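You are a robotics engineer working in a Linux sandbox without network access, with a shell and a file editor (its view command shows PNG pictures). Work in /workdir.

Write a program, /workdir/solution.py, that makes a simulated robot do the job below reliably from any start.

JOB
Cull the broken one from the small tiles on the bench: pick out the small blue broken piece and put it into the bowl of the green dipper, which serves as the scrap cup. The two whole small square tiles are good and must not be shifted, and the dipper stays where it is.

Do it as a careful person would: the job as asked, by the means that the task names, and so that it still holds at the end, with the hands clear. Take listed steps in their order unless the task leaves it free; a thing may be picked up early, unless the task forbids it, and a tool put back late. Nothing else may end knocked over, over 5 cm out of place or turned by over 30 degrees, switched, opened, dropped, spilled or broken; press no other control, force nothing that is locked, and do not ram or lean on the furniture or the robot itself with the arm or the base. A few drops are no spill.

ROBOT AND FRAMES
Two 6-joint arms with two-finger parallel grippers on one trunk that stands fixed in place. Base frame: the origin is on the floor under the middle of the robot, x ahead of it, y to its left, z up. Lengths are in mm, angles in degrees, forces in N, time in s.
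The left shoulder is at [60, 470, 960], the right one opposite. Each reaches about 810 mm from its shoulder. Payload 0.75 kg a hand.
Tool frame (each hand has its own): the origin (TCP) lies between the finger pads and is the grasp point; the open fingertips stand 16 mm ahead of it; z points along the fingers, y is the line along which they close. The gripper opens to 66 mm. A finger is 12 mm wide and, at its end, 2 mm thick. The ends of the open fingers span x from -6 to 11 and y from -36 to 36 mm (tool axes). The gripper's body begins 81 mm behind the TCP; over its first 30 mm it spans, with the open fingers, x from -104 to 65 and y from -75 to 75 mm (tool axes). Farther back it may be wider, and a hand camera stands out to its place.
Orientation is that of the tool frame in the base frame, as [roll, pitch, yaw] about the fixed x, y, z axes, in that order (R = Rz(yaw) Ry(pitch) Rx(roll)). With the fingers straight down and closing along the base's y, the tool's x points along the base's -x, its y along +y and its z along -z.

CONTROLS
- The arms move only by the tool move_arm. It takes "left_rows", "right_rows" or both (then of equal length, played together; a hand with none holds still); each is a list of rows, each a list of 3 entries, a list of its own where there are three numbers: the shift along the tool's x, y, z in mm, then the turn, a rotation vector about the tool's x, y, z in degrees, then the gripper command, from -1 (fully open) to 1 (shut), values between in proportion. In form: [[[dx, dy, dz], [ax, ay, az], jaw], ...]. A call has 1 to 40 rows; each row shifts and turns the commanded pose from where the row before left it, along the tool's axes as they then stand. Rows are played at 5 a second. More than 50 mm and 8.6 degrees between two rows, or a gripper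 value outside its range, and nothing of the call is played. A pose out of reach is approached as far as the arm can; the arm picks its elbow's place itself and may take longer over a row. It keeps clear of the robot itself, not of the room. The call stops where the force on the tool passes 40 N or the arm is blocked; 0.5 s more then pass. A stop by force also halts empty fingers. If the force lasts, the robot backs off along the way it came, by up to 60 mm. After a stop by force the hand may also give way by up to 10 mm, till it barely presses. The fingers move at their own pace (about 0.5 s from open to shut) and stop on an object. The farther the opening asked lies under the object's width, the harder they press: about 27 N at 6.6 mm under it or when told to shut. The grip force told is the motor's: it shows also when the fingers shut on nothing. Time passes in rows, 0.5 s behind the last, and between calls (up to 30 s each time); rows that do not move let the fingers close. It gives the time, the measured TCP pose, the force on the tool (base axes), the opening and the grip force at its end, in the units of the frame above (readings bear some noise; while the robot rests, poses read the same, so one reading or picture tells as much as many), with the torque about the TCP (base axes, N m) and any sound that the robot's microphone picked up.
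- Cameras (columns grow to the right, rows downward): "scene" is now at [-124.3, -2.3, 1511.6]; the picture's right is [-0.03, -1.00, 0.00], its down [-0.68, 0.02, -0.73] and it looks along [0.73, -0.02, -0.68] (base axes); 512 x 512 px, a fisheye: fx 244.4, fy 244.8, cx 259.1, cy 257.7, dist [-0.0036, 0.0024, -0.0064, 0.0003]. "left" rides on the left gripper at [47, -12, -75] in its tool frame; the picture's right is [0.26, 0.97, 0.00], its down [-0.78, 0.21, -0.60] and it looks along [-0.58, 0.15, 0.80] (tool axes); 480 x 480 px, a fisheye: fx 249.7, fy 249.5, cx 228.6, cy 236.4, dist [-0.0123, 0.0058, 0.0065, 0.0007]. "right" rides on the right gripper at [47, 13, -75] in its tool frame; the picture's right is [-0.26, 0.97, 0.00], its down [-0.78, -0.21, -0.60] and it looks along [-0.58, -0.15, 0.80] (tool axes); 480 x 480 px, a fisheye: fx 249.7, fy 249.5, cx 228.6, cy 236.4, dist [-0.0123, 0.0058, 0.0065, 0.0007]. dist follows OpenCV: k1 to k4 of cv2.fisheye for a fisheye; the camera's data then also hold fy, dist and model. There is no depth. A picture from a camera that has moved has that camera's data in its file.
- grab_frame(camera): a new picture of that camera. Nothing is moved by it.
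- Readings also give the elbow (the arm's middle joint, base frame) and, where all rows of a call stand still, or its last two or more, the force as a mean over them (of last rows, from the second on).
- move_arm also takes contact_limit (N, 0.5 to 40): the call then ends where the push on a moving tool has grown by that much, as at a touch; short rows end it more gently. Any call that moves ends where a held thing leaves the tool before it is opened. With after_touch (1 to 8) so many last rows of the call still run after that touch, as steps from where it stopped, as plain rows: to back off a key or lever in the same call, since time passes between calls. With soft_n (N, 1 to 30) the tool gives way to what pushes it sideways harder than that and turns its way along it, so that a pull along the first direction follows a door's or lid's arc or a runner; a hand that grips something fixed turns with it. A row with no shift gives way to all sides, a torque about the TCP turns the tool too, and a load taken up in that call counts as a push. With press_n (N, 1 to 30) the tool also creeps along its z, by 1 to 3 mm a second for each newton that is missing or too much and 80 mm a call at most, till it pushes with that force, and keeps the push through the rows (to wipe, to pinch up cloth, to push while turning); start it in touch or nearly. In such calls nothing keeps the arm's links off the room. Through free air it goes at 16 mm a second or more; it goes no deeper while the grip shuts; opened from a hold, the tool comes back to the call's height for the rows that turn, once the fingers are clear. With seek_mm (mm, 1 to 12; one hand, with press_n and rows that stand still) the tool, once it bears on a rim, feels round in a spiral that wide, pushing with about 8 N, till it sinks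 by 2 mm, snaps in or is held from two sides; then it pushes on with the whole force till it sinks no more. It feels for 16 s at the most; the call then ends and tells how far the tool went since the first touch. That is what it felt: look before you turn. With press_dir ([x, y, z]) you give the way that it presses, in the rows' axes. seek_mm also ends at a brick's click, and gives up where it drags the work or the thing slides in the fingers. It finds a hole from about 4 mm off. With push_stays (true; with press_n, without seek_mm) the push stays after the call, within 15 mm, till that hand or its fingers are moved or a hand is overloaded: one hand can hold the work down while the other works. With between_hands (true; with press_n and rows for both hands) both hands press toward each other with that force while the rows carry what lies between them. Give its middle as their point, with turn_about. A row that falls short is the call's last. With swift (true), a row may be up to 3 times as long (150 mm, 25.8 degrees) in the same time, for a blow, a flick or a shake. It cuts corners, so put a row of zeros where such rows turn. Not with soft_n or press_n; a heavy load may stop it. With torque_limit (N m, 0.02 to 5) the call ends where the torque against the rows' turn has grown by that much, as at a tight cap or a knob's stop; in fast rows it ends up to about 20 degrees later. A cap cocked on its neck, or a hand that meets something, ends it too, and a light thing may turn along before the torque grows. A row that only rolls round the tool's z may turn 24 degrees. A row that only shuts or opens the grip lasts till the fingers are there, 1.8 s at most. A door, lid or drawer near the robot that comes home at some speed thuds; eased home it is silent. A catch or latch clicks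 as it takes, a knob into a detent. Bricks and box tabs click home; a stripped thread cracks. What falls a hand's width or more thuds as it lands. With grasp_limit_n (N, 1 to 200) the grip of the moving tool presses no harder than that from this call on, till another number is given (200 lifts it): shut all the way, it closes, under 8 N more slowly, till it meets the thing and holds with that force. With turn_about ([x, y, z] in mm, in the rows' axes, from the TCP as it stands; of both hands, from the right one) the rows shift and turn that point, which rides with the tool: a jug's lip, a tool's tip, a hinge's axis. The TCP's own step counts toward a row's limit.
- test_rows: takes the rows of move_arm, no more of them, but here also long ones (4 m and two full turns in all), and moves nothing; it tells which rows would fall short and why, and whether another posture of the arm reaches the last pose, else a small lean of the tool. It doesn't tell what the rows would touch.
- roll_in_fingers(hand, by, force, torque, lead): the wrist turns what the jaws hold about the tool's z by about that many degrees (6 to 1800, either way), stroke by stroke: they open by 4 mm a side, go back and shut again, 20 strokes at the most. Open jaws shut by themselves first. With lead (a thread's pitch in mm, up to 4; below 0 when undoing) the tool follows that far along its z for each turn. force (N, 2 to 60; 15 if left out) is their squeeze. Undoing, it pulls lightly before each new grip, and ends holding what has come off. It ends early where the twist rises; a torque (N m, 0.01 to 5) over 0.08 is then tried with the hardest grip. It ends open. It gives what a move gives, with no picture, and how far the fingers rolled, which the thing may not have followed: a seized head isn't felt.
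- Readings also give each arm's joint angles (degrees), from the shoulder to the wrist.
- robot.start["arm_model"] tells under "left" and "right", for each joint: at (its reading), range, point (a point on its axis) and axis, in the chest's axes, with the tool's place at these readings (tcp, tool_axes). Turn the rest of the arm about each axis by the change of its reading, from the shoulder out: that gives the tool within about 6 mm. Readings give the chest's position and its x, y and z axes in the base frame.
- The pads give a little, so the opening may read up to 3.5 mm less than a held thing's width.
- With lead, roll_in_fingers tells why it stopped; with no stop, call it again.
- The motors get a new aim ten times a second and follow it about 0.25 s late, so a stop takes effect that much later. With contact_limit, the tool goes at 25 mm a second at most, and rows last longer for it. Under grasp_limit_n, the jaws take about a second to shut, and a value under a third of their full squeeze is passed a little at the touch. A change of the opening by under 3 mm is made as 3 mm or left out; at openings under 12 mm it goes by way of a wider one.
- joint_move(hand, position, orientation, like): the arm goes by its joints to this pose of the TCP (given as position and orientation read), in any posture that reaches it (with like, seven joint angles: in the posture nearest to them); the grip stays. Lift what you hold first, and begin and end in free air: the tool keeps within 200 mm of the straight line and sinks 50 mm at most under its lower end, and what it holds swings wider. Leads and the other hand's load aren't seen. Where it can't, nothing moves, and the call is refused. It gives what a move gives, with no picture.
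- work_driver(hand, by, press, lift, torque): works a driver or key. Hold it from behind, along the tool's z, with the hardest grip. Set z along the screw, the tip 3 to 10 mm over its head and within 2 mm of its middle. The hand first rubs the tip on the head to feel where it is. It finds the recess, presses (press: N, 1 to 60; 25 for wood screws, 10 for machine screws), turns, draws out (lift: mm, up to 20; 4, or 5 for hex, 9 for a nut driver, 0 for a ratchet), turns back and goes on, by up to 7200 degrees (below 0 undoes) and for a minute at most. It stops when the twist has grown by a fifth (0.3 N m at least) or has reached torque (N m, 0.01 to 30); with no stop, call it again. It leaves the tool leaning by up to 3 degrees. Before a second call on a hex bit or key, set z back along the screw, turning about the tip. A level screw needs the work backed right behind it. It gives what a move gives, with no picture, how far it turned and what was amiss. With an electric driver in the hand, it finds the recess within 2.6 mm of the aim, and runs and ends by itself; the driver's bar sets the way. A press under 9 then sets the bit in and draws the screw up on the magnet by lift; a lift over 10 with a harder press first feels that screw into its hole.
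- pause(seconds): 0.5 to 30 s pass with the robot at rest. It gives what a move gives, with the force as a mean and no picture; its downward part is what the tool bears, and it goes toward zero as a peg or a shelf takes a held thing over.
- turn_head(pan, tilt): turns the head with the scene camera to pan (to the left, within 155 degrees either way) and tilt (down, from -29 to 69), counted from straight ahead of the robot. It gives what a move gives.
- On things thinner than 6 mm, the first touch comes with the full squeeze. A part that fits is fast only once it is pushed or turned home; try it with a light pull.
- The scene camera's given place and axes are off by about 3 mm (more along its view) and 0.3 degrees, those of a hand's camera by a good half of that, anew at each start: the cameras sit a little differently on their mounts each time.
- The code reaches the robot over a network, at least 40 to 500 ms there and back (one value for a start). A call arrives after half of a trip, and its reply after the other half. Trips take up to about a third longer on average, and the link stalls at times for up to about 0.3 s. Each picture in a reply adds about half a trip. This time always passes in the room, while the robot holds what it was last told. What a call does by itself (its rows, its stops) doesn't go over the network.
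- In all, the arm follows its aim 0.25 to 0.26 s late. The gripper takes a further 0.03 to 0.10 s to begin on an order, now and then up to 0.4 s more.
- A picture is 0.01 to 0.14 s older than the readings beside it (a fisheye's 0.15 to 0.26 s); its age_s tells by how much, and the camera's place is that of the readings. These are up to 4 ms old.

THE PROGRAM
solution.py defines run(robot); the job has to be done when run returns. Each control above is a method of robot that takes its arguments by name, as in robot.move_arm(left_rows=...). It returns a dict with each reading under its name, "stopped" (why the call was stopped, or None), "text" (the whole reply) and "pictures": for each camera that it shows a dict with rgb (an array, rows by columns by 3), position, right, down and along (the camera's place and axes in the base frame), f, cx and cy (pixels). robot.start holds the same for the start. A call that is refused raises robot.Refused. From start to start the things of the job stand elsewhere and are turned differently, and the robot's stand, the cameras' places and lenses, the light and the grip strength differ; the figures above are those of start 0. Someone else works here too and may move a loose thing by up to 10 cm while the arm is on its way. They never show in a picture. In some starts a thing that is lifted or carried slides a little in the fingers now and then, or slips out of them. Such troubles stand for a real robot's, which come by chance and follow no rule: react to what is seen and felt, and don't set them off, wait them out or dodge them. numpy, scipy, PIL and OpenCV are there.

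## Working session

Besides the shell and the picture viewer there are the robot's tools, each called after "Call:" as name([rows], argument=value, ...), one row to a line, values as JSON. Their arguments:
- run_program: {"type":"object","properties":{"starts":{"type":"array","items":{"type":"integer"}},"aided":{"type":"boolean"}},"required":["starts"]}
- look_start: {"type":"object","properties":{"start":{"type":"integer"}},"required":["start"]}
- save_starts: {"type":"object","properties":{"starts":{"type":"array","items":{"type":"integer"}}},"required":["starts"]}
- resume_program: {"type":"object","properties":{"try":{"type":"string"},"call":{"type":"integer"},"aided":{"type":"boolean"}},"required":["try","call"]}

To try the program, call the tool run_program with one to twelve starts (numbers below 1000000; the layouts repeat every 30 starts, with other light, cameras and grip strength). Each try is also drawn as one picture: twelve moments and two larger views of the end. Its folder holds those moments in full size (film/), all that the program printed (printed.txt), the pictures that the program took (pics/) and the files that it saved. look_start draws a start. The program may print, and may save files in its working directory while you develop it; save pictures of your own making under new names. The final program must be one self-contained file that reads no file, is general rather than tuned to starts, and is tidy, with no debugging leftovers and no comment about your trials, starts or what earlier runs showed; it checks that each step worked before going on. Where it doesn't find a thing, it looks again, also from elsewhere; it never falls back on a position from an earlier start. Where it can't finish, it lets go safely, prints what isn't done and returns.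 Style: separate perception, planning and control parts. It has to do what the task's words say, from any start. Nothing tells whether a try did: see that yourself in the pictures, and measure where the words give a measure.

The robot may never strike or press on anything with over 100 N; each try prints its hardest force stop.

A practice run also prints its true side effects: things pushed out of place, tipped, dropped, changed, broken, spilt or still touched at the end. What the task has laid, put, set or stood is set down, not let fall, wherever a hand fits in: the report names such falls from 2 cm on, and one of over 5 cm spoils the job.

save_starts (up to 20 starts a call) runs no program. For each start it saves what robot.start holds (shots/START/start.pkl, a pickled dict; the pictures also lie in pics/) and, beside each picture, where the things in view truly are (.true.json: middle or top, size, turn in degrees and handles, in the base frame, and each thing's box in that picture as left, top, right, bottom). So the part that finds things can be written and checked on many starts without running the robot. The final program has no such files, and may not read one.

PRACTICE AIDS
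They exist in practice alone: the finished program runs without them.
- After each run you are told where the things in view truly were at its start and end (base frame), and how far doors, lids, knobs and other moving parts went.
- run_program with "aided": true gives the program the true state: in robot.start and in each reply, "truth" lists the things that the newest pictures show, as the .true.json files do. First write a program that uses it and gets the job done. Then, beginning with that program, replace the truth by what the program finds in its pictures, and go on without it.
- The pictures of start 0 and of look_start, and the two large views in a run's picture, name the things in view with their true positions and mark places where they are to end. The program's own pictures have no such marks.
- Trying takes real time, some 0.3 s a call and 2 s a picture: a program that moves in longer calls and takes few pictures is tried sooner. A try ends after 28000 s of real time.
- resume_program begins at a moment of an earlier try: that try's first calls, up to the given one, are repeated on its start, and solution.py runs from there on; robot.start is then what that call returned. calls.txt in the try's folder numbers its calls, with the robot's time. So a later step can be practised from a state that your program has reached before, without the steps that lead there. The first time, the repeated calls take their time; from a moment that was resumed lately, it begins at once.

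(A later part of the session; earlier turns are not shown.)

```bash
cd /workdir/runs/009_start57; grep -v TRUE dev.txt | cut -c1-210 | head -135
```

```text
 1 t=2.5 right n=8 [281.5, -268.3, 1138.2] F [11.2, 8.8, 7.8] w 65.9 0.0 q [ 42 -10  86   0 104  42]   
 2 t=6.0 left n=13 [282.5, 268.2, 1137.3] F [9.4, -11.3, 8.8] w 65.9 0.1 q [ 42  -9  86   0 104  42]   
   [4s] spot_piece [ 501. -175.  885.]
   [6s] spot_bowl [495.  14. 920.]
 7 t=15.6 right n=18 [404.8, 43.3, 1032.7] F [-14.3, -24.5, -9.9] w 65.9 0.1 q [58 36 47 -5 68 10]   
 9 t=19.5 right n=11 [516.2, -58.4, 1020.4] F [-5.9, -3.6, -8.8] w 65.9 0.1 q [41 35 50  4 67 -8]   
        tilt 21 to -61
   [10r] find_bowl q=1.00 (array([503.8,  -2.4, 920.3]), array([  9.2, -16.8,   0.3])) [18.5 10.2  0. ]
      blue 0.0
      blue 0.0
 11 t=25.1 right n=17 [283.0, -267.2, 1136.3] F [9.5, 9.7, 6.0] w 65.9 0.2 q [ 42  -9  86   0 104  42]   
   [13s] spot_piece [ 502. -176.  885.]
 14 t=32.6 right n=21 [482.1, -187.6, 983.1] F [3.2, 3.0, 6.9] w 65.9 0.1 q [ 34  20  79   0  66 -57]   
   [15r] find_resting_piece q=0.92 (array([ 500.9, -180.4,  887.9]), array([-1.1, -4.6,  2.9])) 
 16 t=37.2 right n=3 [481.7, -187.9, 981.2] F [-0.4, 0.7, 3.3] w 59.9 0.1 q [ 34  20  79   0  65 -57]   
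 17 t=39.8 right n=8 [502.4, -177.7, 942.0] F [-16.8, -13.6, -3.5] w 59.9 0.1 q [ 38  43  47 -13  96 -56]   
 18 t=41.4 right n=3 [502.6, -173.5, 947.0] F [-23.2, -19.7, -6.9] w 59.9 0.1 q [ 38  44  44 -13  97 -56]   
   [19r] track_resting_piece q=0.92 (array([ 499.8, -182. ,  888.7]), array([-1. , -1.6,  0.8])) [-1.7 -2.5 -0.2]
      gap 45 miss [-1.2 -2.8  0.5]
 20 t=44.5 right n=5 [501.6, -177.3, 919.6] F [15.3, 12.2, 4.5] w 59.9 0.0 q [ 38  44  50 -13  93 -56]   
 21 t=46.1 right n=3 [501.8, -181.6, 913.5] F [25.5, 19.9, 2.2] w 59.9 0.0 q [ 38  44  51 -13  92 -56]   
 22 t=48.2 right n=4 [502.6, -182.1, 923.2] F [10.6, 8.1, -2.9] w 59.9 0.1 q [ 38  44  50 -13  93 -56]   
 23 t=49.7 right n=3 [504.2, -180.6, 929.5] F [16.6, 12.2, 0.3] w 59.9 0.0 q [ 38  43  50 -13  92 -56]   
   [24r] track_resting_piece q=0.92 (array([ 500.2, -181.8,  889. ]), array([0.3, 0.1, 0.3])) [0.4 0.4 0.2]
      gap 22 miss [ 1.6 -3.3 -3.3]
 25 t=53.2 right n=6 [501.7, -183.5, 905.8] F [18.8, 14.8, 1.1] w 59.9 0.0 q [ 38  42  56 -13  87 -55]   
 26 t=54.8 right n=3 [503.9, -186.4, 905.2] F [14.0, 11.0, 0.1] w 59.9 0.0 q [ 37  42  56 -13  87 -55]   
   [27r] track_resting_piece q=0.98 (array([ 501.5, -181.9,  888.8]), array([ 1.3, -0. , -0.2])) [ 0.4  0.3 -0.4]
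      gap 0 miss [ 0.7 -0.1 -0.7]
 28 t=58.0 right n=3 [504.0, -186.6, 905.8] F [3.3, 2.9, -0.2] w 43.2 24.9 q [ 37  42  56 -13  87 -55]   
 29 t=60.2 right n=6 [496.5, -189.3, 973.4] F [-1.9, -2.4, -10.6] w 43.2 24.8 q [ 38  40  47 -13  99 -57]   
   [30r] track_held_piece q=0.97 (array([ 496.5, -183.7,  955.7]), array([ 2.2,  1.1, -1.7])) [2.5 2.2 0.5]
 31 t=71.8 right n=14 [500.0, -76.1, 999.7] F [18.0, 14.5, 1.9] w 42.7 24.6 q [ 37  30  64  15  60 -59]   
 32 t=80.8 left n=40 [452.9, -4.8, 1089.6] F [-13.7, 21.3, -1.8] w 65.3 0.0 q [  47   20   72   20   37 -142]   
   [33l] track_piece q=0.53 (array([508.9, -70.4, 980.2]), array([  8.2, -10.7,  -9.8])) [-8.1 -1.9 -5.8]
 34 t=84.1 left n=3 [451.9, -8.3, 1085.1] F [-9.5, 12.0, -2.7] w 52.1 0.0 q [  47   21   72   19   37 -142]   
 35 t=93.1 left n=40 [470.0, -12.4, 1046.1] F [2.1, -1.7, 6.9] w 52.4 0.1 q [ 44  24  79  45  26 -54]   
 36 t=97.9 left n=19 [480.7, -10.1, 1022.2] F [-15.2, 13.3, -1.3] w 52.4 0.0 q [  42   27   78   55   28 -175]   
 37 t=99.1 left n=3 [480.5, -10.3, 1021.9] F [-15.4, 11.9, -2.0] w 52.4 0.0 q [  42   27   78   54   28 -175]  ['left hand out of reach, approached as far as the arm can: row 1 (row 1: joint 6 at its end (1 is 
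 38 t=108.1 left n=40 [482.1, -9.9, 1019.5] F [1.2, -0.5, 2.6] w 52.4 0.0 q [42 27 79 57 28 61]   
 39 t=112.9 left n=19 [482.8, -8.7, 1016.8] F [1.4, -2.1, 2.7] w 52.4 0.1 q [ 41  27  79  59  28 174]   
 40 t=114.5 left n=3 [483.1, -4.9, 1010.5] F [9.6, -9.6, 0.7] w 52.4 0.0 q [ 41  27  80  60  28 174]   
   [41l] track_piece q=0.88 (array([492.9, -64.7, 987. ]), array([-15.9,   5.7,   6.8])) [ 6.8 -1.5  3.4]
      gap 60 miss [ 11.8 -21.7  19.7]
 42 t=117.6 left n=40 [480.0, -4.4, 1005.6] F [12.3, -10.5, 1.1] w 52.4 0.1 q [ 41  27  82  64  27 175]  ['left hand out of reach, approached as far as the arm can: row 2 (row 2: joint 6 at its end (1 is at the
 43 t=118.8 left n=20 [479.5, -3.6, 1003.5] F [13.7, -10.8, -1.5] w 52.4 0.0 q [ 41  27  82  65  27 175]  ['left hand out of reach, approached as far as the arm can: row 1 (row 1: joint 6 at its end (1 is at th
 44 t=121.0 left n=40 [476.4, 1.7, 991.7] F [15.8, -13.1, -3.2] w 52.4 0.0 q [ 41  27  87  79  25 175]  ['left hand out of reach, approached as far as the arm can: row 6 (row 6: joint 6 at its end (1 is at the 
 45 t=122.4 left n=19 [476.0, 3.0, 990.5] F [13.6, -12.6, -5.4] w 52.4 0.0 q [ 41  27  88  82  25 175]  ['left hand out of reach, approached as far as the arm can: row 1 (row 1: joint 6 at its end (1 is at the 
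 46 t=124.6 left n=40 [473.0, 6.9, 985.6] F [14.9, -12.4, -5.4] w 52.4 0.0 q [ 41  26  92  96  24 175]  ['left hand out of reach, approached as far as the arm can: row 6 (row 6: joint 6 at its end (1 is at the 
 47 t=125.8 left n=17 [471.9, 8.0, 983.9] F [14.7, -11.9, -4.8] w 52.4 0.1 q [ 41  26  93  99  24 176]  ['left hand out of reach, approached as far as the arm can: row 1 (row 1: joint 6 at its end (1 is at the 
 48 t=128.1 left n=40 [466.3, 9.3, 980.3] F [14.2, -11.3, -6.4] w 52.4 0.0 q [ 42  25  96 115  24 175]  ['left hand out of reach, approached as far as the arm can: row 6 (row 6: joint 6 at its end (1 is at the 
 49 t=129.2 left n=13 [466.1, 10.7, 978.9] F [13.1, -11.7, -5.4] w 52.4 0.0 q [ 42  25  97 118  24 175]  ['left hand out of reach, approached as far as the arm can: row 1 (row 1: joint 6 at its end (1 is at the
   [50l] track_piece q=0.93 (array([489.9, -68.3, 995.5]), array([-3. , -3.7,  8.5])) [ 0.2 -2.  -2.6]
      gap 60 miss [-19.4 -58.   22.1]
 51 t=132.5 left n=40 [459.3, 9.3, 974.7] F [12.8, -13.0, -6.3] w 52.4 0.0 q [ 44  25 100 132  23 175]  ['left hand out of reach, approached as far as the arm can: row 5 (row 5: joint 6 at its end (1 is at the 
 52 t=133.7 left n=10 [459.0, 10.5, 974.2] F [11.6, -11.2, -4.2] w 52.4 0.1 q [ 44  25 101 134  24 175]  ['left hand out of reach, approached as far as the arm can: row 1 (row 1: joint 6 at its end (1 is at the
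 53 t=135.8 left n=40 [453.2, 8.2, 972.6] F [12.3, -11.2, -6.0] w 52.4 0.0 q [ 46  24 102 148  23 175]  ['left hand out of reach, approached as far as the arm can: row 5 (row 5: joint 6 at its end (1 is at the 
 54 t=137.0 left n=8 [452.6, 9.2, 972.2] F [11.2, -12.1, -4.3] w 52.4 0.0 q [ 46  24 103 151  24 175]  ['left hand out of reach, approached as far as the arm can: row 1 (row 1: joint 6 at its end (1 is at the s
 55 t=138.9 left n=40 [447.4, 5.8, 971.5] F [11.3, -10.3, -7.2] w 52.4 0.1 q [ 48  24 104 165  23 175]  ['left hand out of reach, approached as far as the arm can: row 5 (row 5: joint 6 at its end (1 is at the 
 56 t=140.6 left n=5 [444.7, 5.7, 970.3] F [11.1, -11.5, -5.2] w 52.4 0.1 q [ 49  24 105 173  24 176]  ['left hand out of reach, approached as far as the arm can: row 3 (row 3: joint 4, 6 at its end (1 is at th
 57 t=142.1 left n=40 [443.5, 5.4, 969.6] F [9.4, -8.7, -7.3] w 52.4 0.1 q [ 50  24 105 175  24 176]  ['left hand out of reach, approached as far as the arm can: row 2 (row 2: joint 4, 6 at its end (1 is at the
 58 t=143.2 left n=2 [443.5, 5.5, 970.0] F [10.5, -13.4, -5.1] w 52.4 0.0 q [ 50  24 105 175  24 175]  ['left hand out of reach, approached as far as the arm can: row 1 (row 1: joint 4, 6 at its end (1 is at th
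   [59l] track_piece q=0.93 (array([ 493. ,  -69.1, 1001.9]), array([ 3.1, -0.7,  6.4])) [-0.4 -0.8  1.2]
      gap 60 miss [-47.2 -59.6  23.2]
 60 t=145.8 left n=40 [444.0, 6.4, 970.2] F [10.2, -14.5, -5.7] w 52.4 0.0 q [ 50  24 105 175  24 175]  ['left hand out of reach, approached as far as the arm can: row 1 (row 1: joint 4, 6 at its end (1 is at t
 61 t=147.0 left n=1 [443.9, 6.6, 970.3] F [10.4, -13.2, -5.2] w 52.4 0.0 q [ 50  24 105 175  24 175]   
 62 t=148.3 left n=40 [444.9, 7.7, 970.1] F [8.2, -7.5, -7.1] w 52.4 0.0 q [ 50  24 105 176  24 175]  ['left hand out of reach, approached as far as the arm can: row 1 (row 1: joint 4, 6 at its end (1 is at the
 63 t=149.5 left n=2 [445.7, 8.4, 970.3] F [7.8, -9.2, -7.3] w 52.4 0.1 q [ 49  24 105 175  24 176]  ['left hand out of reach, approached as far as the arm can: row 1 (row 1: joint 4, 6 at its end (1 is at the 
 64 t=150.7 left n=40 [446.0, 9.2, 970.2] F [8.3, -12.8, -8.0] w 52.4 0.0 q [ 49  24 105 174  24 176]  ['left hand out of reach, approached as far as the arm can: row 1 (row 1: joint 4, 6 at its end (1 is at th
 65 t=151.8 left n=2 [447.4, 10.7, 970.5] F [9.8, -13.5, -3.4] w 52.4 0.1 q [ 49  24 105 175  24 176]  ['left hand out of reach, approached as far as the arm can: row 1 (row 1: joint 4, 6 at its end (1 is at th
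 66 t=153.1 left n=40 [448.2, 11.9, 970.8] F [9.9, -12.0, -6.2] w 52.4 0.1 q [ 49  24 105 176  24 175]  ['left hand out of reach, approached as far as the arm can: row 1 (row 1: joint 4, 6 at its end (1 is at t
 67 t=154.2 left n=2 [449.8, 13.3, 970.5] F [8.7, -14.4, -4.8] w 52.4 0.1 q [ 49  24 105 175  24 175]  ['left hand out of reach, approached as far as the arm can: row 1 (row 1: joint 4, 6 at its end (1 is at th
   [68l] track_piece q=0.88 (array([ 492.1,  -68.6, 1002.1]), array([-0.9,  0.5,  0.1])) [ 0.1 -0.  -0.3]
      gap 60 miss [-40.5 -65.8  20. ]
>>> Setback: the left hand could not be lined up with the piece.
 69 t=164.8 left n=40 [430.4, 51.6, 1000.0] F [9.4, -12.2, -5.2] w 52.4 0.1 q [ 47  14 114 172  24  52]   
 70 t=170.0 left n=21 [419.0, 72.8, 1015.0] F [12.2, -11.4, -3.2] w 52.4 0.0 q [ 47   9 119 172  23 175]   
 71 t=171.8 left n=36 [412.6, 73.3, 1064.3] F [0.8, 0.9, -9.9] w 52.4 0.1 q [ 48   3 116 174  13 174]  ['left hand out of reach, approached as far as the arm can: row 4 (row 4: joint 6 at its end (1 is at the s
 72 t=174.0 right n=6 [498.4, -78.2, 1069.6] F [-19.3, -14.9, -11.3] w 42.7 23.7 q [ 37  28  53  14  70 -56]   
   [74s] spot_bowl [495.  14. 920.]
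 75 t=178.4 left n=40 [410.5, 76.5, 1096.5] F [1.3, -1.4, -8.9] w 52.4 0.0 q [ 48  -1 112 174   6 176]  ['left hand out of reach, approached as far as the arm can: row 5 (row 5: joint 4, 6 at its end (1 is at t
 76 t=179.6 left n=1 [410.8, 76.4, 1097.2] F [1.2, -2.0, -8.4] w 52.4 0.1 q [ 48  -1 112 174   6 176]   
 77 t=183.4 right n=14 [418.7, 26.4, 1033.5] F [-11.7, -22.0, -9.1] w 42.7 23.8 q [56 34 50 -5 67 10]   
 79 t=188.1 right n=15 [522.5, -78.5, 1019.6] F [-5.5, -3.8, -9.1] w 42.7 24.4 q [39 33 54  4 66 -8]   
        tilt 21 to -62
   [80r] find_bowl q=1.00 (array([503.4,  -2.5, 920.5]), array([  8.9, -16.9,   0.5])) [18.7 10.2  0. ]
   [81r] track_held_piece q=0.98 (array([ 533.1,  -65.5, 1010.5]), array([-0.2, -0. , -0.1])) [-1.6  1.2  0.1]
 82 t=200.3 right n=12 [500.0, -75.5, 1020.2] F [-9.4, -6.0, -3.3] w 42.7 23.7 q [ 37  34  52  15  73 -55]   
 83 t=202.1 right n=4 [501.9, -75.8, 1003.9] F [9.2, 7.6, 6.1] w 42.7 23.9 q [ 37  34  55  16  70 -56]   
 84 t=203.5 left n=40 [410.5, 77.3, 1103.5] F [3.1, 7.1, -5.4] w 52.4 0.0 q [ 48  -1 112 174   5 176]  ['left hand out of reach, approached as far as the arm can: row 2 (row 2: joint 4, 6 at its end (1 is at th
 85 t=205.9 left n=7 [445.0, 37.7, 1100.3] F [-4.9, 16.0, -3.8] w 52.4 0.0 q [ 48   8 101 174   5 175]   
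   [86l] track_piece q=0.87 (array([501.9, -61.7, 991.1]), array([ 0.2, -1.8, -2.4])) [ 0.4 -2.8 -4.3]
 87 t=208.7 left n=3 [445.3, 37.2, 1101.2] F [-3.4, 14.2, -1.4] w 52.4 0.1 q [ 48   8 101 174   5 175]   
 88 t=209.9 left n=40 [446.2, 36.1, 1098.9] F [-3.1, 17.7, -2.4] w 52.4 0.1 q [ 48   9 100 174   4 174]  ['left hand out of reach, approached as far as the arm can: row 1 (row 1: joint 4, 6 at its end (1 is at 
 89 t=211.0 left n=3 [446.3, 35.8, 1099.4] F [-3.6, 17.6, -2.9] w 52.4 0.0 q [ 48   9 100 174   4 174]  ['left hand out of reach, approached as far as the arm can: row 1 (row 1: joint 4, 6 at its end (1 is at t
 90 t=212.3 left n=40 [446.6, 34.9, 1097.7] F [-3.1, 15.5, -3.7] w 52.4 0.1 q [ 48   9 100 174   4 175]  ['left hand out of reach, approached as far as the arm can: row 1 (row 1: joint 4, 6 at its end (1 is at 
 91 t=213.9 left n=3 [446.8, 31.6, 1095.7] F [-8.4, 13.6, -3.5] w 52.4 0.1 q [ 48   9  99 166   3 176]   
 92 t=215.7 left n=40 [448.1, 28.8, 1092.1] F [-8.1, 12.4, -3.9] w 52.4 0.0 q [ 49  10  98 174   0 175]  ['left hand out of reach, approached as far as the arm can: row 4 (row 4: joint 4, 6 at its end (1 is at 
 93 t=217.5 left n=3 [446.7, 25.4, 1090.9] F [-9.9, 13.7, -3.6] w 52.4 0.0 q [ 49  11  97 170   0 172]   
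 94 t=218.6 left n=23 [446.7, 25.1, 1091.2] F [-8.9, 13.2, -3.4] w 52.4 0.1 q [ 49  11  97 170   0 172]  ['left hand out of reach, approached as far as the arm can: row 1 (row 1: joint 4 at its end (1 is at the
   [95l] track_piece q=0.89 (array([501.3, -64. , 989. ]), array([-0.6, -2.3, -2.1])) [-0.1  0.  -0.1]
      gap 60 miss [ -7.8  29.3 -62. ]
 96 t=221.4 left n=21 [446.6, 20.4, 1085.7] F [-9.3, 13.7, -3.4] w 52.4 0.1 q [ 49  12  96 169  -1 169]  ['left hand out of reach, approached as far as the arm can: row 2 (row 2: joint 4 at its end (1 is at the
 97 t=222.8 left n=21 [446.4, 17.6, 1081.8] F [-8.2, 11.9, -2.8] w 52.4 0.0 q [ 50  12  96 169  -2 165]  ['left hand out of reach, approached as far as the arm can: row 2 (row 2: joint 4 at its end (1 is at the
 98 t=224.0 left n=19 [446.1, 14.9, 1080.6] F [-9.4, 14.2, -4.4] w 52.4 0.0 q [ 50  12  95 171  -3 162]  ['left hand out of reach, approached as far as the arm can: row 1 (row 1: joint 4 at its end (1 is at the
 99 t=225.4 left n=20 [445.7, 12.1, 1076.1] F [-8.3, 9.7, -0.9] w 52.4 0.1 q [ 50  13  94 176  -4 153]  ['left hand out of reach, approached as far as the arm can: row 2 (row 2: joint 4 at its end (1 is at the 
   [100l] track_piece q=0.85 (array([502. , -64. , 989.1]), array([0.7, 0.1, 0.2])) [-0.1 -0.3 -0.5]
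      gap 60 miss [-15.7  27.4 -43.8]
 101 t=228.0 left n=19 [445.9, 9.7, 1072.8] F [-11.3, 13.3, -3.4] w 52.4 0.0 q [ 50  14  94 176  -5 150]  ['left hand out of reach, approached as far as the arm can: row 2 (row 2: joint 4 at its end (1 is at th
 102 t=229.6 left n=19 [445.6, 5.1, 1067.5] F [-9.9, 14.3, -4.2] w 52.4 0.1 q [ 50  15  92 176  -6 144]  ['left hand out of reach, approached as far as the arm can: row 3 (row 3: joint 4 at its end (1 is at the
 103 t=230.8 left n=17 [444.4, 3.8, 1065.7] F [-10.4, 11.7, -0.7] w 52.4 0.1 q [ 51  15  92 176  -7 142]  ['left hand out of reach, approached as far as the arm can: row 1 (row 1: joint 4 at its end (1 is at th
 104 t=232.0 left n=17 [445.1, 2.4, 1065.7] F [-8.3, 13.3, -2.5] w 52.4 0.0 q [ 51  15  92 174  -7 142]  ['left hand out of reach, approached as far as the arm can: row 1 (row 1: joint 4 at its end (1 is at the
   [105l] track_piece q=0.83 (array([501.9, -63.8, 989.3]), array([-0.1,  0.2,  0.2])) [ 0.1  0.1 -0.1]
      gap 60 miss [-20.9  25.6 -30.2]
 106 t=234.6 left n=17 [445.3, 0.2, 1061.9] F [-9.5, 14.0, -2.8] w 52.4 0.1 q [ 51  16  91 174  -8 139]  ['left hand out of reach, approached as far as the arm can: row 2 (row 2: joint 4 at its end (1 is at the
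 107 t=235.8 left n=16 [444.6, -0.9, 1061.3] F [-9.3, 12.3, -3.0] w 52.4 0.0 q [ 51  16  91 175  -8 137]  ['left hand out of reach, approached as far as the arm can: row 1 (row 1: joint 4 at its end (1 is at th
 108 t=237.2 left n=16 [444.5, -3.0, 1058.7] F [-10.1, 14.9, -3.8] w 52.4 0.1 q [ 51  16  90 174  -9 135]  ['left hand out of reach, approached as far as the arm can: row 2 (row 2: joint 4 at its end (1 is at t
 109 t=238.6 left n=16 [444.8, -4.4, 1056.5] F [-8.9, 15.0, -3.9] w 52.4 0.1 q [ 51  17  90 175 -10 130]  ['left hand out of reach, approached as far as the arm can: row 2 (row 2: joint 4 at its end (1 is at th
   [110l] track_piece q=0.89 (array([503.1, -64.5, 989.1]), array([ 1.2, -0.7, -0.3])) [-0.2 -0.3  0.7]
      gap 60 miss [-24.1  23.4 -21.3]
>>> Setback: the left hand could not be lined up with the piece.
 111 t=241.8 left n=9 [434.8, 16.3, 1064.8] F [11.8, -14.4, 0.1] w 52.4 0.1 q [ 51  12  94 176 -11 129]  ['left hand out of reach, approached as far as the arm can: row 5 (row 5: joint 4 at its end (1 is at the
 112 t=244.4 left n=24 [394.7, 87.5, 1083.1] F [2.5, -0.6, -6.6] w 52.4 0.1 q [ 55   2  97 154 -38 175]  ['left hand out of reach, approached as far as the arm can: row 8 (row 8: joint 6 at its end (1 is at the
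 113 t=246.8 right n=7 [501.2, -76.2, 1072.1] F [-25.2, -17.8, -15.4] w 42.7 23.9 q [ 37  37  36  15  84 -52]   
   [115s] spot_bowl [494.  14. 920.]
 116 t=250.5 left n=19 [391.5, 91.7, 1083.8] F [0.8, -0.1, -9.2] w 52.4 0.1 q [ 55   1  96 155 -40 175]  ['left hand out of reach, approached as far as the arm can: row 2 (row 2: joint 6 at its end (1 is at the
 117 t=254.3 right n=14 [414.8, 29.2, 1033.2] F [-7.6, -14.3, -5.2] w 42.7 24.1 q [56 34 50 -6 67 11]   
 119 t=259.0 right n=15 [522.2, -76.8, 1020.1] F [-6.7, -5.7, -10.0] w 42.7 23.6 q [39 33 53  4 66 -8]   
        tilt 21 to -61
   [120r] find_bowl q=1.00 (array([503.3,  -2.4, 920.5]), array([  9.2, -16.6,   0.5])) [18.6 10.2  0. ]
   [121r] track_held_piece q=0.98 (array([ 533. ,  -64. , 1011.3]), array([-0.1, -0.1, -0. ])) [-0.4  0.5  0. ]
 122 t=270.7 right n=12 [499.0, -76.0, 1020.3] F [-22.4, -15.6, -8.1] w 42.7 24.2 q [ 37  33  53  16  72 -55]   
 123 t=272.5 right n=4 [501.6, -76.2, 1007.4] F [7.3, 5.6, 6.2] w 42.7 23.9 q [ 37  33  55  16  69 -57]   
 124 t=275.8 left n=26 [407.2, 70.9, 1119.1] F [-9.3, 12.0, -7.7] w 52.4 0.2 q [ 50   2  90 176 -35 117]  ['left hand out of reach, approached as far as the arm can: row 11 (row 11: joint 4 at its end (1 is at 
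   [125l] track_piece q=0.89 (array([504.1, -57. , 998.9]), array([2.8, 3.2, 1.8])) [-0.2 -9.8  5.1]
```

View /workdir/runs/009_start57/film.png

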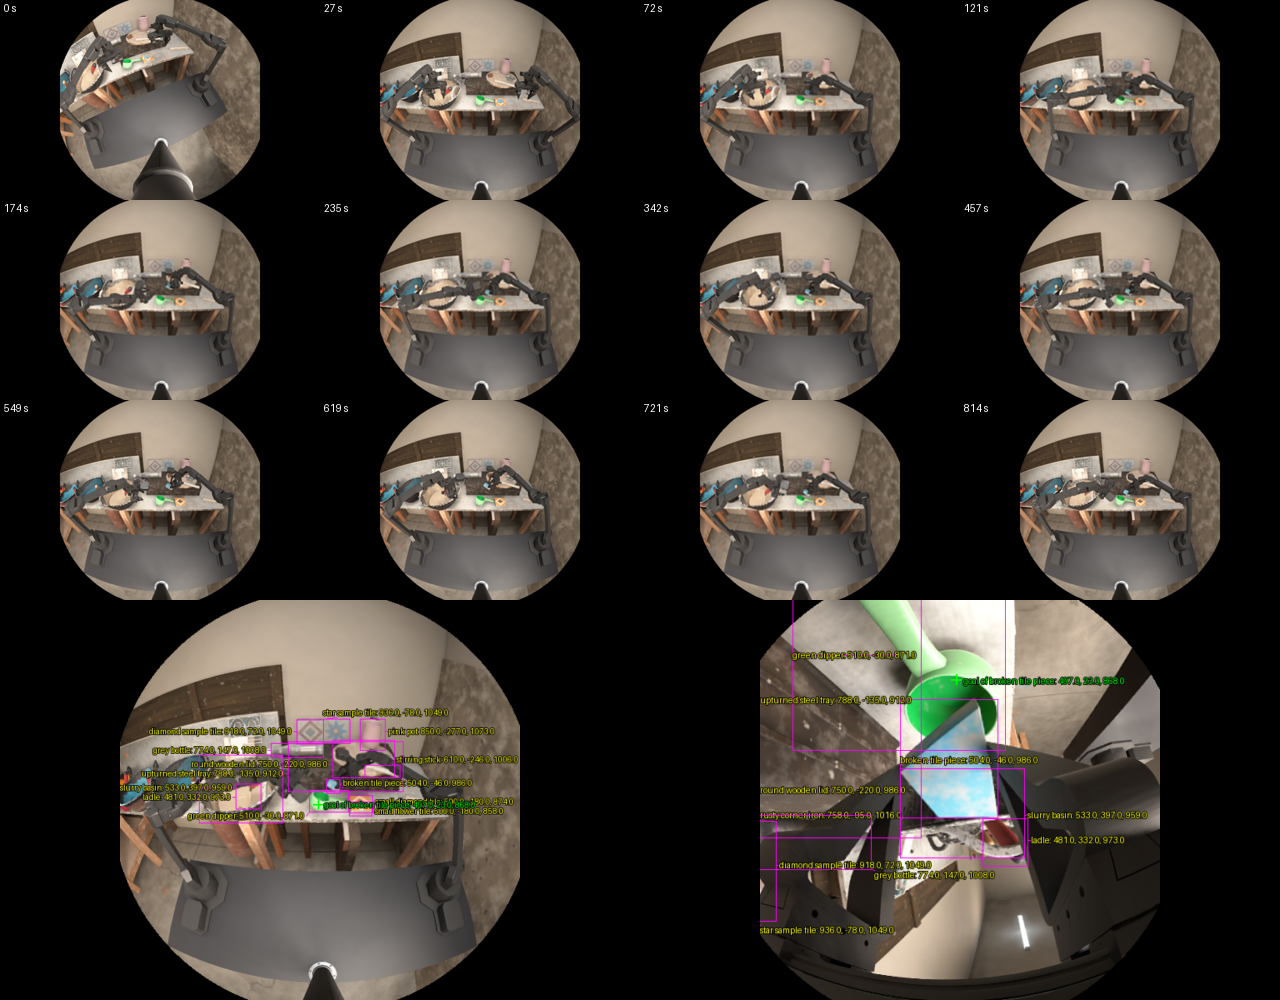

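```bash
cd /workdir/runs; for r in 009_start31 009_start53 009_start56 009_start35 009_start30; do echo == $r; grep -v TRUE $r/dev.txt | awk '/track_held_piece/{c++} c==1' | cut -c1-170 | head -28; done
```

```text
== 009_start31
   [35r] track_held_piece q=0.74 (array([ 489.2, -130.9,  941.5]), array([ 0.9,  3.8, -3.9])) [ 0.9  2.2 -2.2]
 36 t=67.5 right n=14 [507.6, -53.1, 1025.5] F [-3.7, -2.3, 1.9] w 42.9 32.5 q [ 30  33  64  53  60 -81]   
 37 t=69.1 right n=5 [508.7, -52.5, 1007.1] F [4.2, 2.5, 5.1] w 42.9 32.5 q [ 30  34  66  55  59 -84]   
 38 t=73.7 left n=19 [483.4, 25.4, 1094.7] F [-15.2, 13.4, -6.2] w 66.1 0.1 q [38 25 63 33 52 34]   
   [39l] track_piece q=0.77 (array([500. , -27.6, 979.7]), array([ -5.8,   2.2, -16.4])) [-5.6  1.7  1.4]
 40 t=76.3 left n=3 [483.7, 25.0, 1094.9] F [-14.6, 12.1, -5.2] w 52.1 0.0 q [38 25 63 33 52 34]   
 41 t=79.1 left n=11 [483.8, 32.2, 1018.0] F [11.0, -7.6, 2.8] w 52.1 0.0 q [36 25 80 53 39 14]   
 42 t=80.6 left n=4 [484.7, 36.9, 1014.4] F [17.9, -11.5, -0.8] w 52.1 0.1 q [36 24 81 53 38 14]   
 43 t=82.1 left n=4 [484.6, 38.6, 1020.4] F [1.5, -3.6, -6.5] w 52.1 0.0 q [36 24 81 52 38 15]   
 44 t=83.3 left n=3 [483.8, 37.5, 1025.9] F [8.5, -5.3, -4.0] w 52.1 0.0 q [36 23 81 53 38 14]   
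   [45l] track_piece q=0.89 (array([499.1, -27.1, 981.7]), array([-0.8,  0.5,  2. ])) [1.2 0.5 0.6]
      gap 60 miss [-0.6  2.6  0.1]
 46 t=86.2 left n=6 [487.4, 15.5, 1034.9] F [-13.9, 12.3, -1.4] w 52.1 0.1 q [38 26 77 52 37 16]   
 47 t=88.0 left n=6 [491.0, 12.6, 1012.1] F [-9.2, 8.1, 1.3] w 52.1 0.0 q [38 28 76 52 37 16]   
 48 t=89.3 left n=3 [491.1, 12.7, 1011.8] F [-5.5, 2.8, 0.7] w 52.1 0.0 q [38 28 76 52 37 16]   
 49 t=90.6 left n=3 [490.8, 12.8, 1011.9] F [2.5, -2.2, 4.7] w 52.1 0.1 q [38 28 76 52 37 16]   
   [50l] track_piece q=0.88 (array([498.1, -25.3, 981.6]), array([-1. ,  1.7, -0.2])) [ 0.2 -0.4  1.8]
      gap 30 miss [-1.7 -1.   1.1]
 51 t=93.5 left n=6 [494.3, -6.6, 991.4] F [-14.1, 13.0, -0.2] w 52.1 0.1 q [40 32 73 51 35 18]   
 52 t=94.8 left n=3 [496.3, -8.9, 993.6] F [-15.6, 11.6, -0.4] w 52.1 0.0 q [40 33 72 51 35 17]   
   [53l] track_piece q=0.92 (array([499.4, -26.2, 979.9]), array([ 1.2, -0.9, -1.7])) [-0.4  0.9 -1.3]
      gap 0 miss [ 1.8  0.5 -2.2]
 54 t=97.0 left n=3 [496.5, -9.2, 993.8] F [-12.2, 9.4, 0.8] w 17.1 33.7 q [40 33 72 52 35 17]   
 55 t=98.5 right n=3 [509.6, -52.9, 1001.4] F [-8.2, -4.0, -0.8] w 66.1 0.1 q [ 30  34  66  55  58 -84]   
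 56 t=101.0 right n=9 [510.1, -114.8, 1033.7] F [21.3, 10.4, 1.5] w 66.1 0.2 q [ 23  28  71  54  65 -84]   
 57 t=106.2 right n=23 [283.4, -268.5, 1134.5] F [6.7, 4.9, 1.2] w 66.1 0.0 q [ 42  -9  86   0 104  42]   
      plan 24.3 9.9 [31. 11. 79. 98.] [11. 52.]
 58 t=118.0 left n=39 [483.0, 102.2, 991.1] F [23.6, -22.5, 6.8] w 17.1 33.2 q [ 45  41  41 -11  92 -99]   
== 009_start53
   [34r] track_held_piece q=0.80 (array([ 533.7, -136.1,  940.7]), array([-1.1,  3.1, -2.1])) [ 0.3  2.9 -3.7]
 35 t=74.5 right n=15 [568.1, -53.5, 1016.1] F [8.6, 2.6, 3.9] w 42.9 33.2 q [  28   38   62   62   50 -108]   
 36 t=76.2 right n=4 [566.2, -53.0, 1005.2] F [10.7, 4.7, 4.0] w 42.9 32.6 q [  28   38   64   64   48 -111]   
 37 t=81.2 left n=20 [509.2, 27.7, 1080.9] F [-13.2, 11.7, -4.0] w 66.1 0.1 q [39 22 74 35 31 14]   
   [38l] track_piece q=0.90 (array([558.4, -32.3, 986.7]), array([ -5.7,  -2.7, -10.6])) [-1.9 -0.6 -1.8]
 39 t=84.4 left n=3 [509.8, 26.5, 1081.3] F [-7.1, 6.1, 0.8] w 51.9 0.0 q [39 22 74 35 31 14]   
 40 t=87.1 left n=9 [524.3, 23.9, 1036.4] F [2.1, -1.4, 6.5] w 51.9 0.0 q [38 26 76 46 26  1]   
 41 t=88.9 left n=4 [526.7, 28.5, 1029.8] F [1.9, -0.9, 5.0] w 51.9 0.0 q [38 27 77 46 26  1]   
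   [42l] track_piece q=0.78 (array([555.7, -32.6, 984.6]), array([-2.6, -0.2, -2.1])) [ 0.7 -1.9  3.9]
      gap 60 miss [-4.3  0.4 -0.8]
 43 t=92.6 left n=6 [537.4, 8.4, 1004.4] F [-15.1, 11.6, 0.1] w 51.9 0.0 q [39 32 72 44 25  4]   
 44 t=94.1 left n=3 [536.5, 4.7, 1007.7] F [-7.8, 7.1, -0.9] w 51.9 0.0 q [39 32 72 45 25  3]   
 45 t=95.6 left n=3 [536.6, 3.9, 1008.4] F [0.3, 0.8, -0.3] w 51.9 0.1 q [39 32 72 44 25  4]   
 46 t=97.1 left n=3 [536.1, 4.1, 1007.1] F [8.4, -8.0, 0.2] w 51.9 0.0 q [39 32 72 44 25  4]   
   [47l] track_piece q=0.94 (array([553.8, -33.2, 984. ]), array([-2. , -0.7, -0.6])) [-0.4  1.5 -3.1]
      gap 30 miss [2.  3.5 2.8]
 48 t=100.5 left n=6 [547.9, -12.9, 1009.8] F [-17.4, 13.5, -1.4] w 51.9 0.0 q [40 36 65 40 26  8]   
 49 t=102.2 left n=4 [548.3, -16.7, 994.9] F [-15.2, 11.7, 0.7] w 51.9 0.1 q [40 38 64 41 26  8]   
   [50l] track_piece q=0.82 (array([553.5, -33. , 983.6]), array([-0.3,  0.2, -0.4])) [-0.4 -0.1 -0.3]
      gap 0 miss [ 0.3  1.2 -0. ]
 51 t=105.2 left n=3 [548.5, -17.3, 995.6] F [-5.6, 6.7, 3.2] w 17.1 32.9 q [40 38 64 41 26  8]   
 52 t=106.9 right n=3 [565.5, -52.4, 1000.6] F [-9.2, -3.8, -1.4] w 65.8 0.0 q [  28   38   64   64   48 -111]   
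 53 t=109.6 right n=9 [551.0, -119.1, 1024.3] F [14.2, 7.3, -2.8] w 65.8 0.1 q [  22   29   76   66   53 -116]   
 54 t=115.8 right n=26 [282.0, -269.2, 1132.2] F [0.2, -1.9, -10.8] w 65.8 0.1 q [ 42  -9  87   0 104  42]   
      plan 15.5 10.1 [ 30. -11.  76.  59.] [17. 21.]
 55 t=123.7 left n=25 [520.9, 129.9, 1000.4] F [30.0, -18.7, 7.5] w 17.1 33.4 q [ 32  41  40  11  89 -57]   
== 009_start56
   [34r] track_held_piece q=0.90 (array([ 487.5, -132.7,  939.2]), array([-0.4,  2.1, -2.2])) [ 1.4  3.9 -1.7]
 35 t=66.1 right n=15 [508.4, -50.6, 1021.6] F [4.1, 2.7, 5.3] w 42.9 33.0 q [ 31  32  66  51  57 -80]   
 36 t=67.8 right n=5 [509.1, -50.8, 1002.6] F [4.0, 2.5, 5.5] w 42.9 32.8 q [ 31  33  67  52  56 -81]   
 37 t=72.2 left n=19 [483.0, 27.6, 1095.7] F [-13.4, 12.7, -5.9] w 66.0 0.0 q [38 24 64 34 52 33]   
   [38l] track_piece q=0.85 (array([ 515.2,  -41.1, 1005.9]), array([  9.9, -11.3,   9.8])) [ 0.1  2.4 -1.2]
 39 t=74.8 left n=3 [483.4, 27.1, 1096.2] F [-8.2, 7.7, -0.6] w 52.0 0.0 q [38 24 64 34 51 33]   
 40 t=77.1 left n=8 [498.3, 16.3, 1059.3] F [-6.4, 5.6, 1.1] w 52.0 0.1 q [38 28 64 37 48 29]   
 41 t=78.4 left n=3 [501.4, 19.2, 1058.0] F [-2.5, 3.1, 3.6] w 52.0 0.0 q [38 29 64 37 48 29]   
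 42 t=79.7 left n=3 [501.3, 20.0, 1053.2] F [-8.4, 4.3, -0.7] w 52.0 0.1 q [38 29 65 37 47 29]   
 43 t=81.0 left n=3 [500.4, 20.5, 1054.8] F [-13.5, 8.8, -5.5] w 52.0 0.0 q [37 29 64 37 48 29]   
   [44l] track_piece q=0.94 (array([ 513.2,  -38.7, 1003.6]), array([-2. ,  2.3, -2.3])) [ 0.6 -1.2  1.8]
      gap 60 miss [-1.7 -0.1  1.2]
 45 t=83.9 left n=6 [505.4, 0.2, 1038.4] F [-14.8, 13.7, -3.2] w 52.0 0.1 q [39 33 60 36 47 30]   
 46 t=85.2 left n=3 [506.4, -0.4, 1036.5] F [-7.0, 6.7, 2.2] w 52.0 0.1 q [39 33 60 36 47 30]   
   [47l] track_piece q=0.88 (array([ 514.7,  -40.4, 1000.2]), array([ 1.5, -1.7, -3.4])) [-1.2  1.  -1.8]
      gap 30 miss [ 0.6 -1.8 -4.2]
 48 t=88.1 left n=7 [513.7, -24.1, 1013.3] F [-17.2, 16.0, -3.2] w 52.0 0.1 q [40 39 54 35 46 32]   
   [49l] track_piece q=0.84 (array([513.3, -39.4, 999.4]), array([-1.3,  1. , -0.8])) [-0.2 -0.3 -0.3]
      gap 0 miss [-0.2 -0.5  0.1]
 50 t=90.8 left n=3 [515.3, -24.0, 1012.6] F [-13.9, 13.3, -0.1] w 17.1 33.0 q [40 39 54 35 46 32]   
 51 t=92.3 right n=3 [510.1, -52.6, 996.5] F [-0.1, -0.3, 2.0] w 65.8 0.0 q [ 30  34  68  52  56 -82]   
 52 t=94.8 right n=9 [507.9, -113.1, 1029.8] F [18.8, 9.7, -0.4] w 65.8 0.0 q [ 24  26  73  52  63 -83]   
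 53 t=100.1 right n=23 [282.0, -269.6, 1133.2] F [2.2, 0.9, -7.2] w 65.8 0.2 q [ 42 -10  87   0 104  42]   
      plan 24.8 10.7 [ 48.   7.  79. -34.] [18. 47.]
 54 t=106.5 left n=16 [482.0, 124.0, 1000.1] F [16.7, -14.3, 6.2] w 17.1 32.8 q [42 40 40 -6 96 32]   
== 009_start35
   [35r] track_held_piece q=0.81 (array([ 493.7, -129.3,  941.2]), array([ 1.4,  3.4, -3.4])) [ 3.4  2.6 -0.4]
 36 t=73.9 right n=14 [511.4, -56.1, 1023.1] F [1.6, 0.6, 5.4] w 42.6 33.3 q [ 30  33  63  50  60 -77]   
 37 t=75.7 right n=5 [512.9, -55.3, 1002.3] F [3.6, 2.9, 5.2] w 42.6 32.9 q [ 30  34  65  51  58 -80]   
 38 t=80.5 left n=20 [488.1, 26.3, 1093.9] F [-15.1, 13.1, -5.4] w 66.0 0.1 q [38 25 62 34 52 33]   
   [39l] track_piece q=0.84 (array([500.6, -35. , 965.9]), array([-10.1,  -5.7, -28.5])) [-3.7 -0.8  6.6]
 40 t=83.5 left n=3 [488.5, 25.9, 1094.4] F [-7.4, 7.1, 0.2] w 52.0 0.0 q [38 25 62 34 52 33]   
 41 t=86.9 left n=13 [480.0, 24.3, 995.5] F [15.4, -11.4, -0.9] w 52.0 0.0 q [40 24 84 46 29 21]   
 42 t=88.7 left n=5 [477.8, 25.7, 1010.9] F [10.2, -8.1, -2.7] w 52.0 0.1 q [40 23 84 46 29 22]   
 43 t=90.2 left n=3 [475.9, 25.4, 1013.7] F [10.7, -10.3, -3.6] w 52.0 0.0 q [40 22 84 48 29 20]   
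 44 t=91.7 left n=3 [476.8, 28.2, 1011.1] F [7.1, -5.4, -3.8] w 52.0 0.2 q [40 22 84 46 29 22]   
   [45l] track_piece q=0.90 (array([496.2, -36.6, 974. ]), array([-4.4, -1.6,  8.1])) [ 0.3  2.2 -2.5]
      gap 60 miss [-1.8 11.6  3.7]
 46 t=94.6 left n=4 [475.9, 25.3, 1019.0] F [1.3, -1.0, -9.2] w 52.0 0.0 q [40 22 83 43 30 26]   
 47 t=96.0 left n=3 [473.7, 24.2, 1023.6] F [4.3, -3.6, -7.5] w 52.0 0.0 q [41 22 83 42 30 26]   
 48 t=97.5 left n=3 [472.7, 22.4, 1025.6] F [8.2, -9.1, -3.7] w 52.0 0.1 q [41 22 83 44 30 25]   
 49 t=98.9 left n=3 [473.5, 24.6, 1024.2] F [3.6, -4.3, -3.6] w 52.0 0.0 q [41 22 83 43 30 26]   
   [50l] track_piece q=0.80 (array([491.3, -33.1, 976.5]), array([-5. ,  3.6,  2.5])) [-0.4  2.3 -0.8]
      gap 60 miss [ 3.5 -0.5  3.8]
 51 t=102.5 left n=6 [480.5, 7.3, 1023.8] F [-14.5, 10.0, -2.8] w 52.0 0.0 q [40 26 76 46 36 24]   
 52 t=104.3 left n=5 [481.8, 6.4, 1007.8] F [-12.5, 8.9, -1.5] w 52.0 0.0 q [40 28 75 45 37 25]   
   [53l] track_piece q=0.76 (array([492.6, -33.1, 976.9]), array([1.3, 0. , 0.4])) [0.  0.2 0.3]
      gap 30 miss [ 2.3  1.  -0.9]
 54 t=107.4 left n=6 [493.3, -15.4, 989.2] F [-13.8, 13.4, -0.2] w 52.0 0.1 q [41 34 69 44 37 27]   
 55 t=108.8 left n=3 [492.4, -16.7, 989.3] F [-5.1, 7.0, 0.5] w 52.0 0.0 q [41 34 69 44 37 27]   
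   [56l] track_piece q=0.78 (array([493.9, -33.9, 976. ]), array([ 1.3, -0.8, -0.9])) [0.2 0.3 0.8]
      gap 0 miss [ 0.3  1.2 -1. ]
 57 t=111.7 left n=3 [493.2, -16.7, 988.8] F [-6.8, 5.9, -0.1] w 17.4 32.8 q [41 34 69 44 37 27]   
 58 t=113.3 right n=3 [514.5, -56.7, 995.8] F [-2.8, -1.9, 0.9] w 65.7 0.0 q [ 30  35  66  52  58 -80]   
== 009_start30
   [34r] track_held_piece q=0.81 (array([ 493.7, -135.4,  939.4]), array([ 1.9,  1.7, -2.2])) [ 0.7  1.9 -0.5]
 35 t=64.5 right n=15 [512.6, -49.9, 1014.2] F [8.4, 3.9, 4.2] w 43.3 29.9 q [ 31  36  58  45  63 -72]   
 36 t=66.0 right n=4 [514.6, -51.8, 1000.3] F [6.8, 5.1, 3.6] w 43.3 30.2 q [ 31  36  61  46  61 -75]   
 37 t=74.5 left n=39 [483.9, 26.8, 1091.5] F [-17.4, 14.8, -6.7] w 65.9 0.2 q [  38   24   65   34   50 -148]   
   [38l] track_piece q=0.91 (array([505.7, -35.7, 964.6]), array([ -7.1,  -5.3, -29. ])) [-0.1  0.2 -0.6]
 39 t=76.7 left n=3 [484.2, 26.3, 1092.5] F [-17.2, 13.9, -5.9] w 51.9 0.1 q [  38   24   64   34   50 -148]   
 40 t=79.7 left n=12 [485.2, 20.1, 1021.9] F [3.8, -1.6, 6.9] w 51.9 0.1 q [  39   26   75   42   39 -159]   
 41 t=81.1 left n=4 [482.2, 21.5, 1012.9] F [3.1, -3.3, 5.4] w 51.9 0.0 q [  39   26   76   43   39 -160]   
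 42 t=82.3 left n=3 [484.8, 24.6, 1011.6] F [0.9, -2.2, 3.5] w 51.9 0.0 q [  38   26   76   43   39 -160]   
 43 t=83.5 left n=3 [485.0, 25.6, 1010.3] F [5.2, -3.3, 3.2] w 51.9 0.0 q [  38   26   77   43   39 -159]   
   [44l] track_piece q=0.96 (array([499.9, -38.6, 971.7]), array([-5.8, -2.9,  7.1])) [ 1.2 -1.1  1.2]
      gap 60 miss [  6.3 -12.6   5.3]
 45 t=85.9 left n=4 [478.9, 22.4, 1007.0] F [-0.8, 0.9, -5.5] w 51.9 0.1 q [  39   26   77   41   40 -156]   
 46 t=87.3 left n=4 [476.4, 19.3, 1013.6] F [4.9, -2.3, -7.0] w 51.9 0.1 q [  40   26   76   40   40 -156]   
 47 t=88.7 left n=4 [476.6, 18.7, 1023.9] F [8.5, -7.2, -3.7] w 51.9 0.0 q [  40   25   76   41   40 -156]   
 48 t=89.8 left n=3 [478.1, 20.0, 1024.3] F [12.3, -10.2, -1.9] w 51.9 0.0 q [  39   25   76   41   40 -157]   
   [49l] track_piece q=0.95 (array([501.5, -33.4, 973.5]), array([1.5, 5.2, 1.8])) [-0.5  1.4 -2.1]
      gap 60 miss [-2.9  3.7  3.3]
 50 t=92.5 left n=6 [486.7, 7.7, 1025.2] F [-15.8, 13.8, -3.1] w 51.9 0.0 q [  40   28   73   41   38 -157]   
 51 t=94.1 left n=5 [488.2, 3.2, 1007.6] F [-15.2, 12.0, -2.5] w 51.9 0.1 q [  40   30   72   41   38 -156]   
 52 t=95.3 left n=3 [487.5, 2.5, 1007.8] F [-8.5, 6.7, 0.0] w 51.9 0.1 q [  40   30   72   41   38 -157]   
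 53 t=96.5 left n=3 [486.4, 3.3, 1004.4] F [-9.8, 7.3, -0.6] w 51.9 0.2 q [  40   30   72   41   39 -157]   
   [54l] track_piece q=0.78 (array([501.4, -33.5, 974.7]), array([-0.1, -0. ,  1.2])) [0.2 0.7 0.8]
      gap 30 miss [-1.5 -1.9  0.9]
 55 t=99.3 left n=6 [496.9, -17.7, 984.9] F [-18.4, 16.4, -2.4] w 51.9 0.1 q [  41   35   66   39   39 -154]   
 56 t=100.5 left n=3 [495.7, -20.6, 984.4] F [10.1, -9.3, 4.3] w 51.9 0.1 q [  42   35   66   40   38 -155]   
 57 t=101.7 left n=3 [494.0, -20.1, 982.4] F [7.9, -6.9, 0.1] w 51.9 0.2 q [  42   35   67   40   38 -155]   
 58 t=102.9 left n=3 [493.3, -18.9, 980.2] F [14.0, -12.9, -0.1] w 51.9 0.1 q [  42   35   67   40   38 -155]   
```

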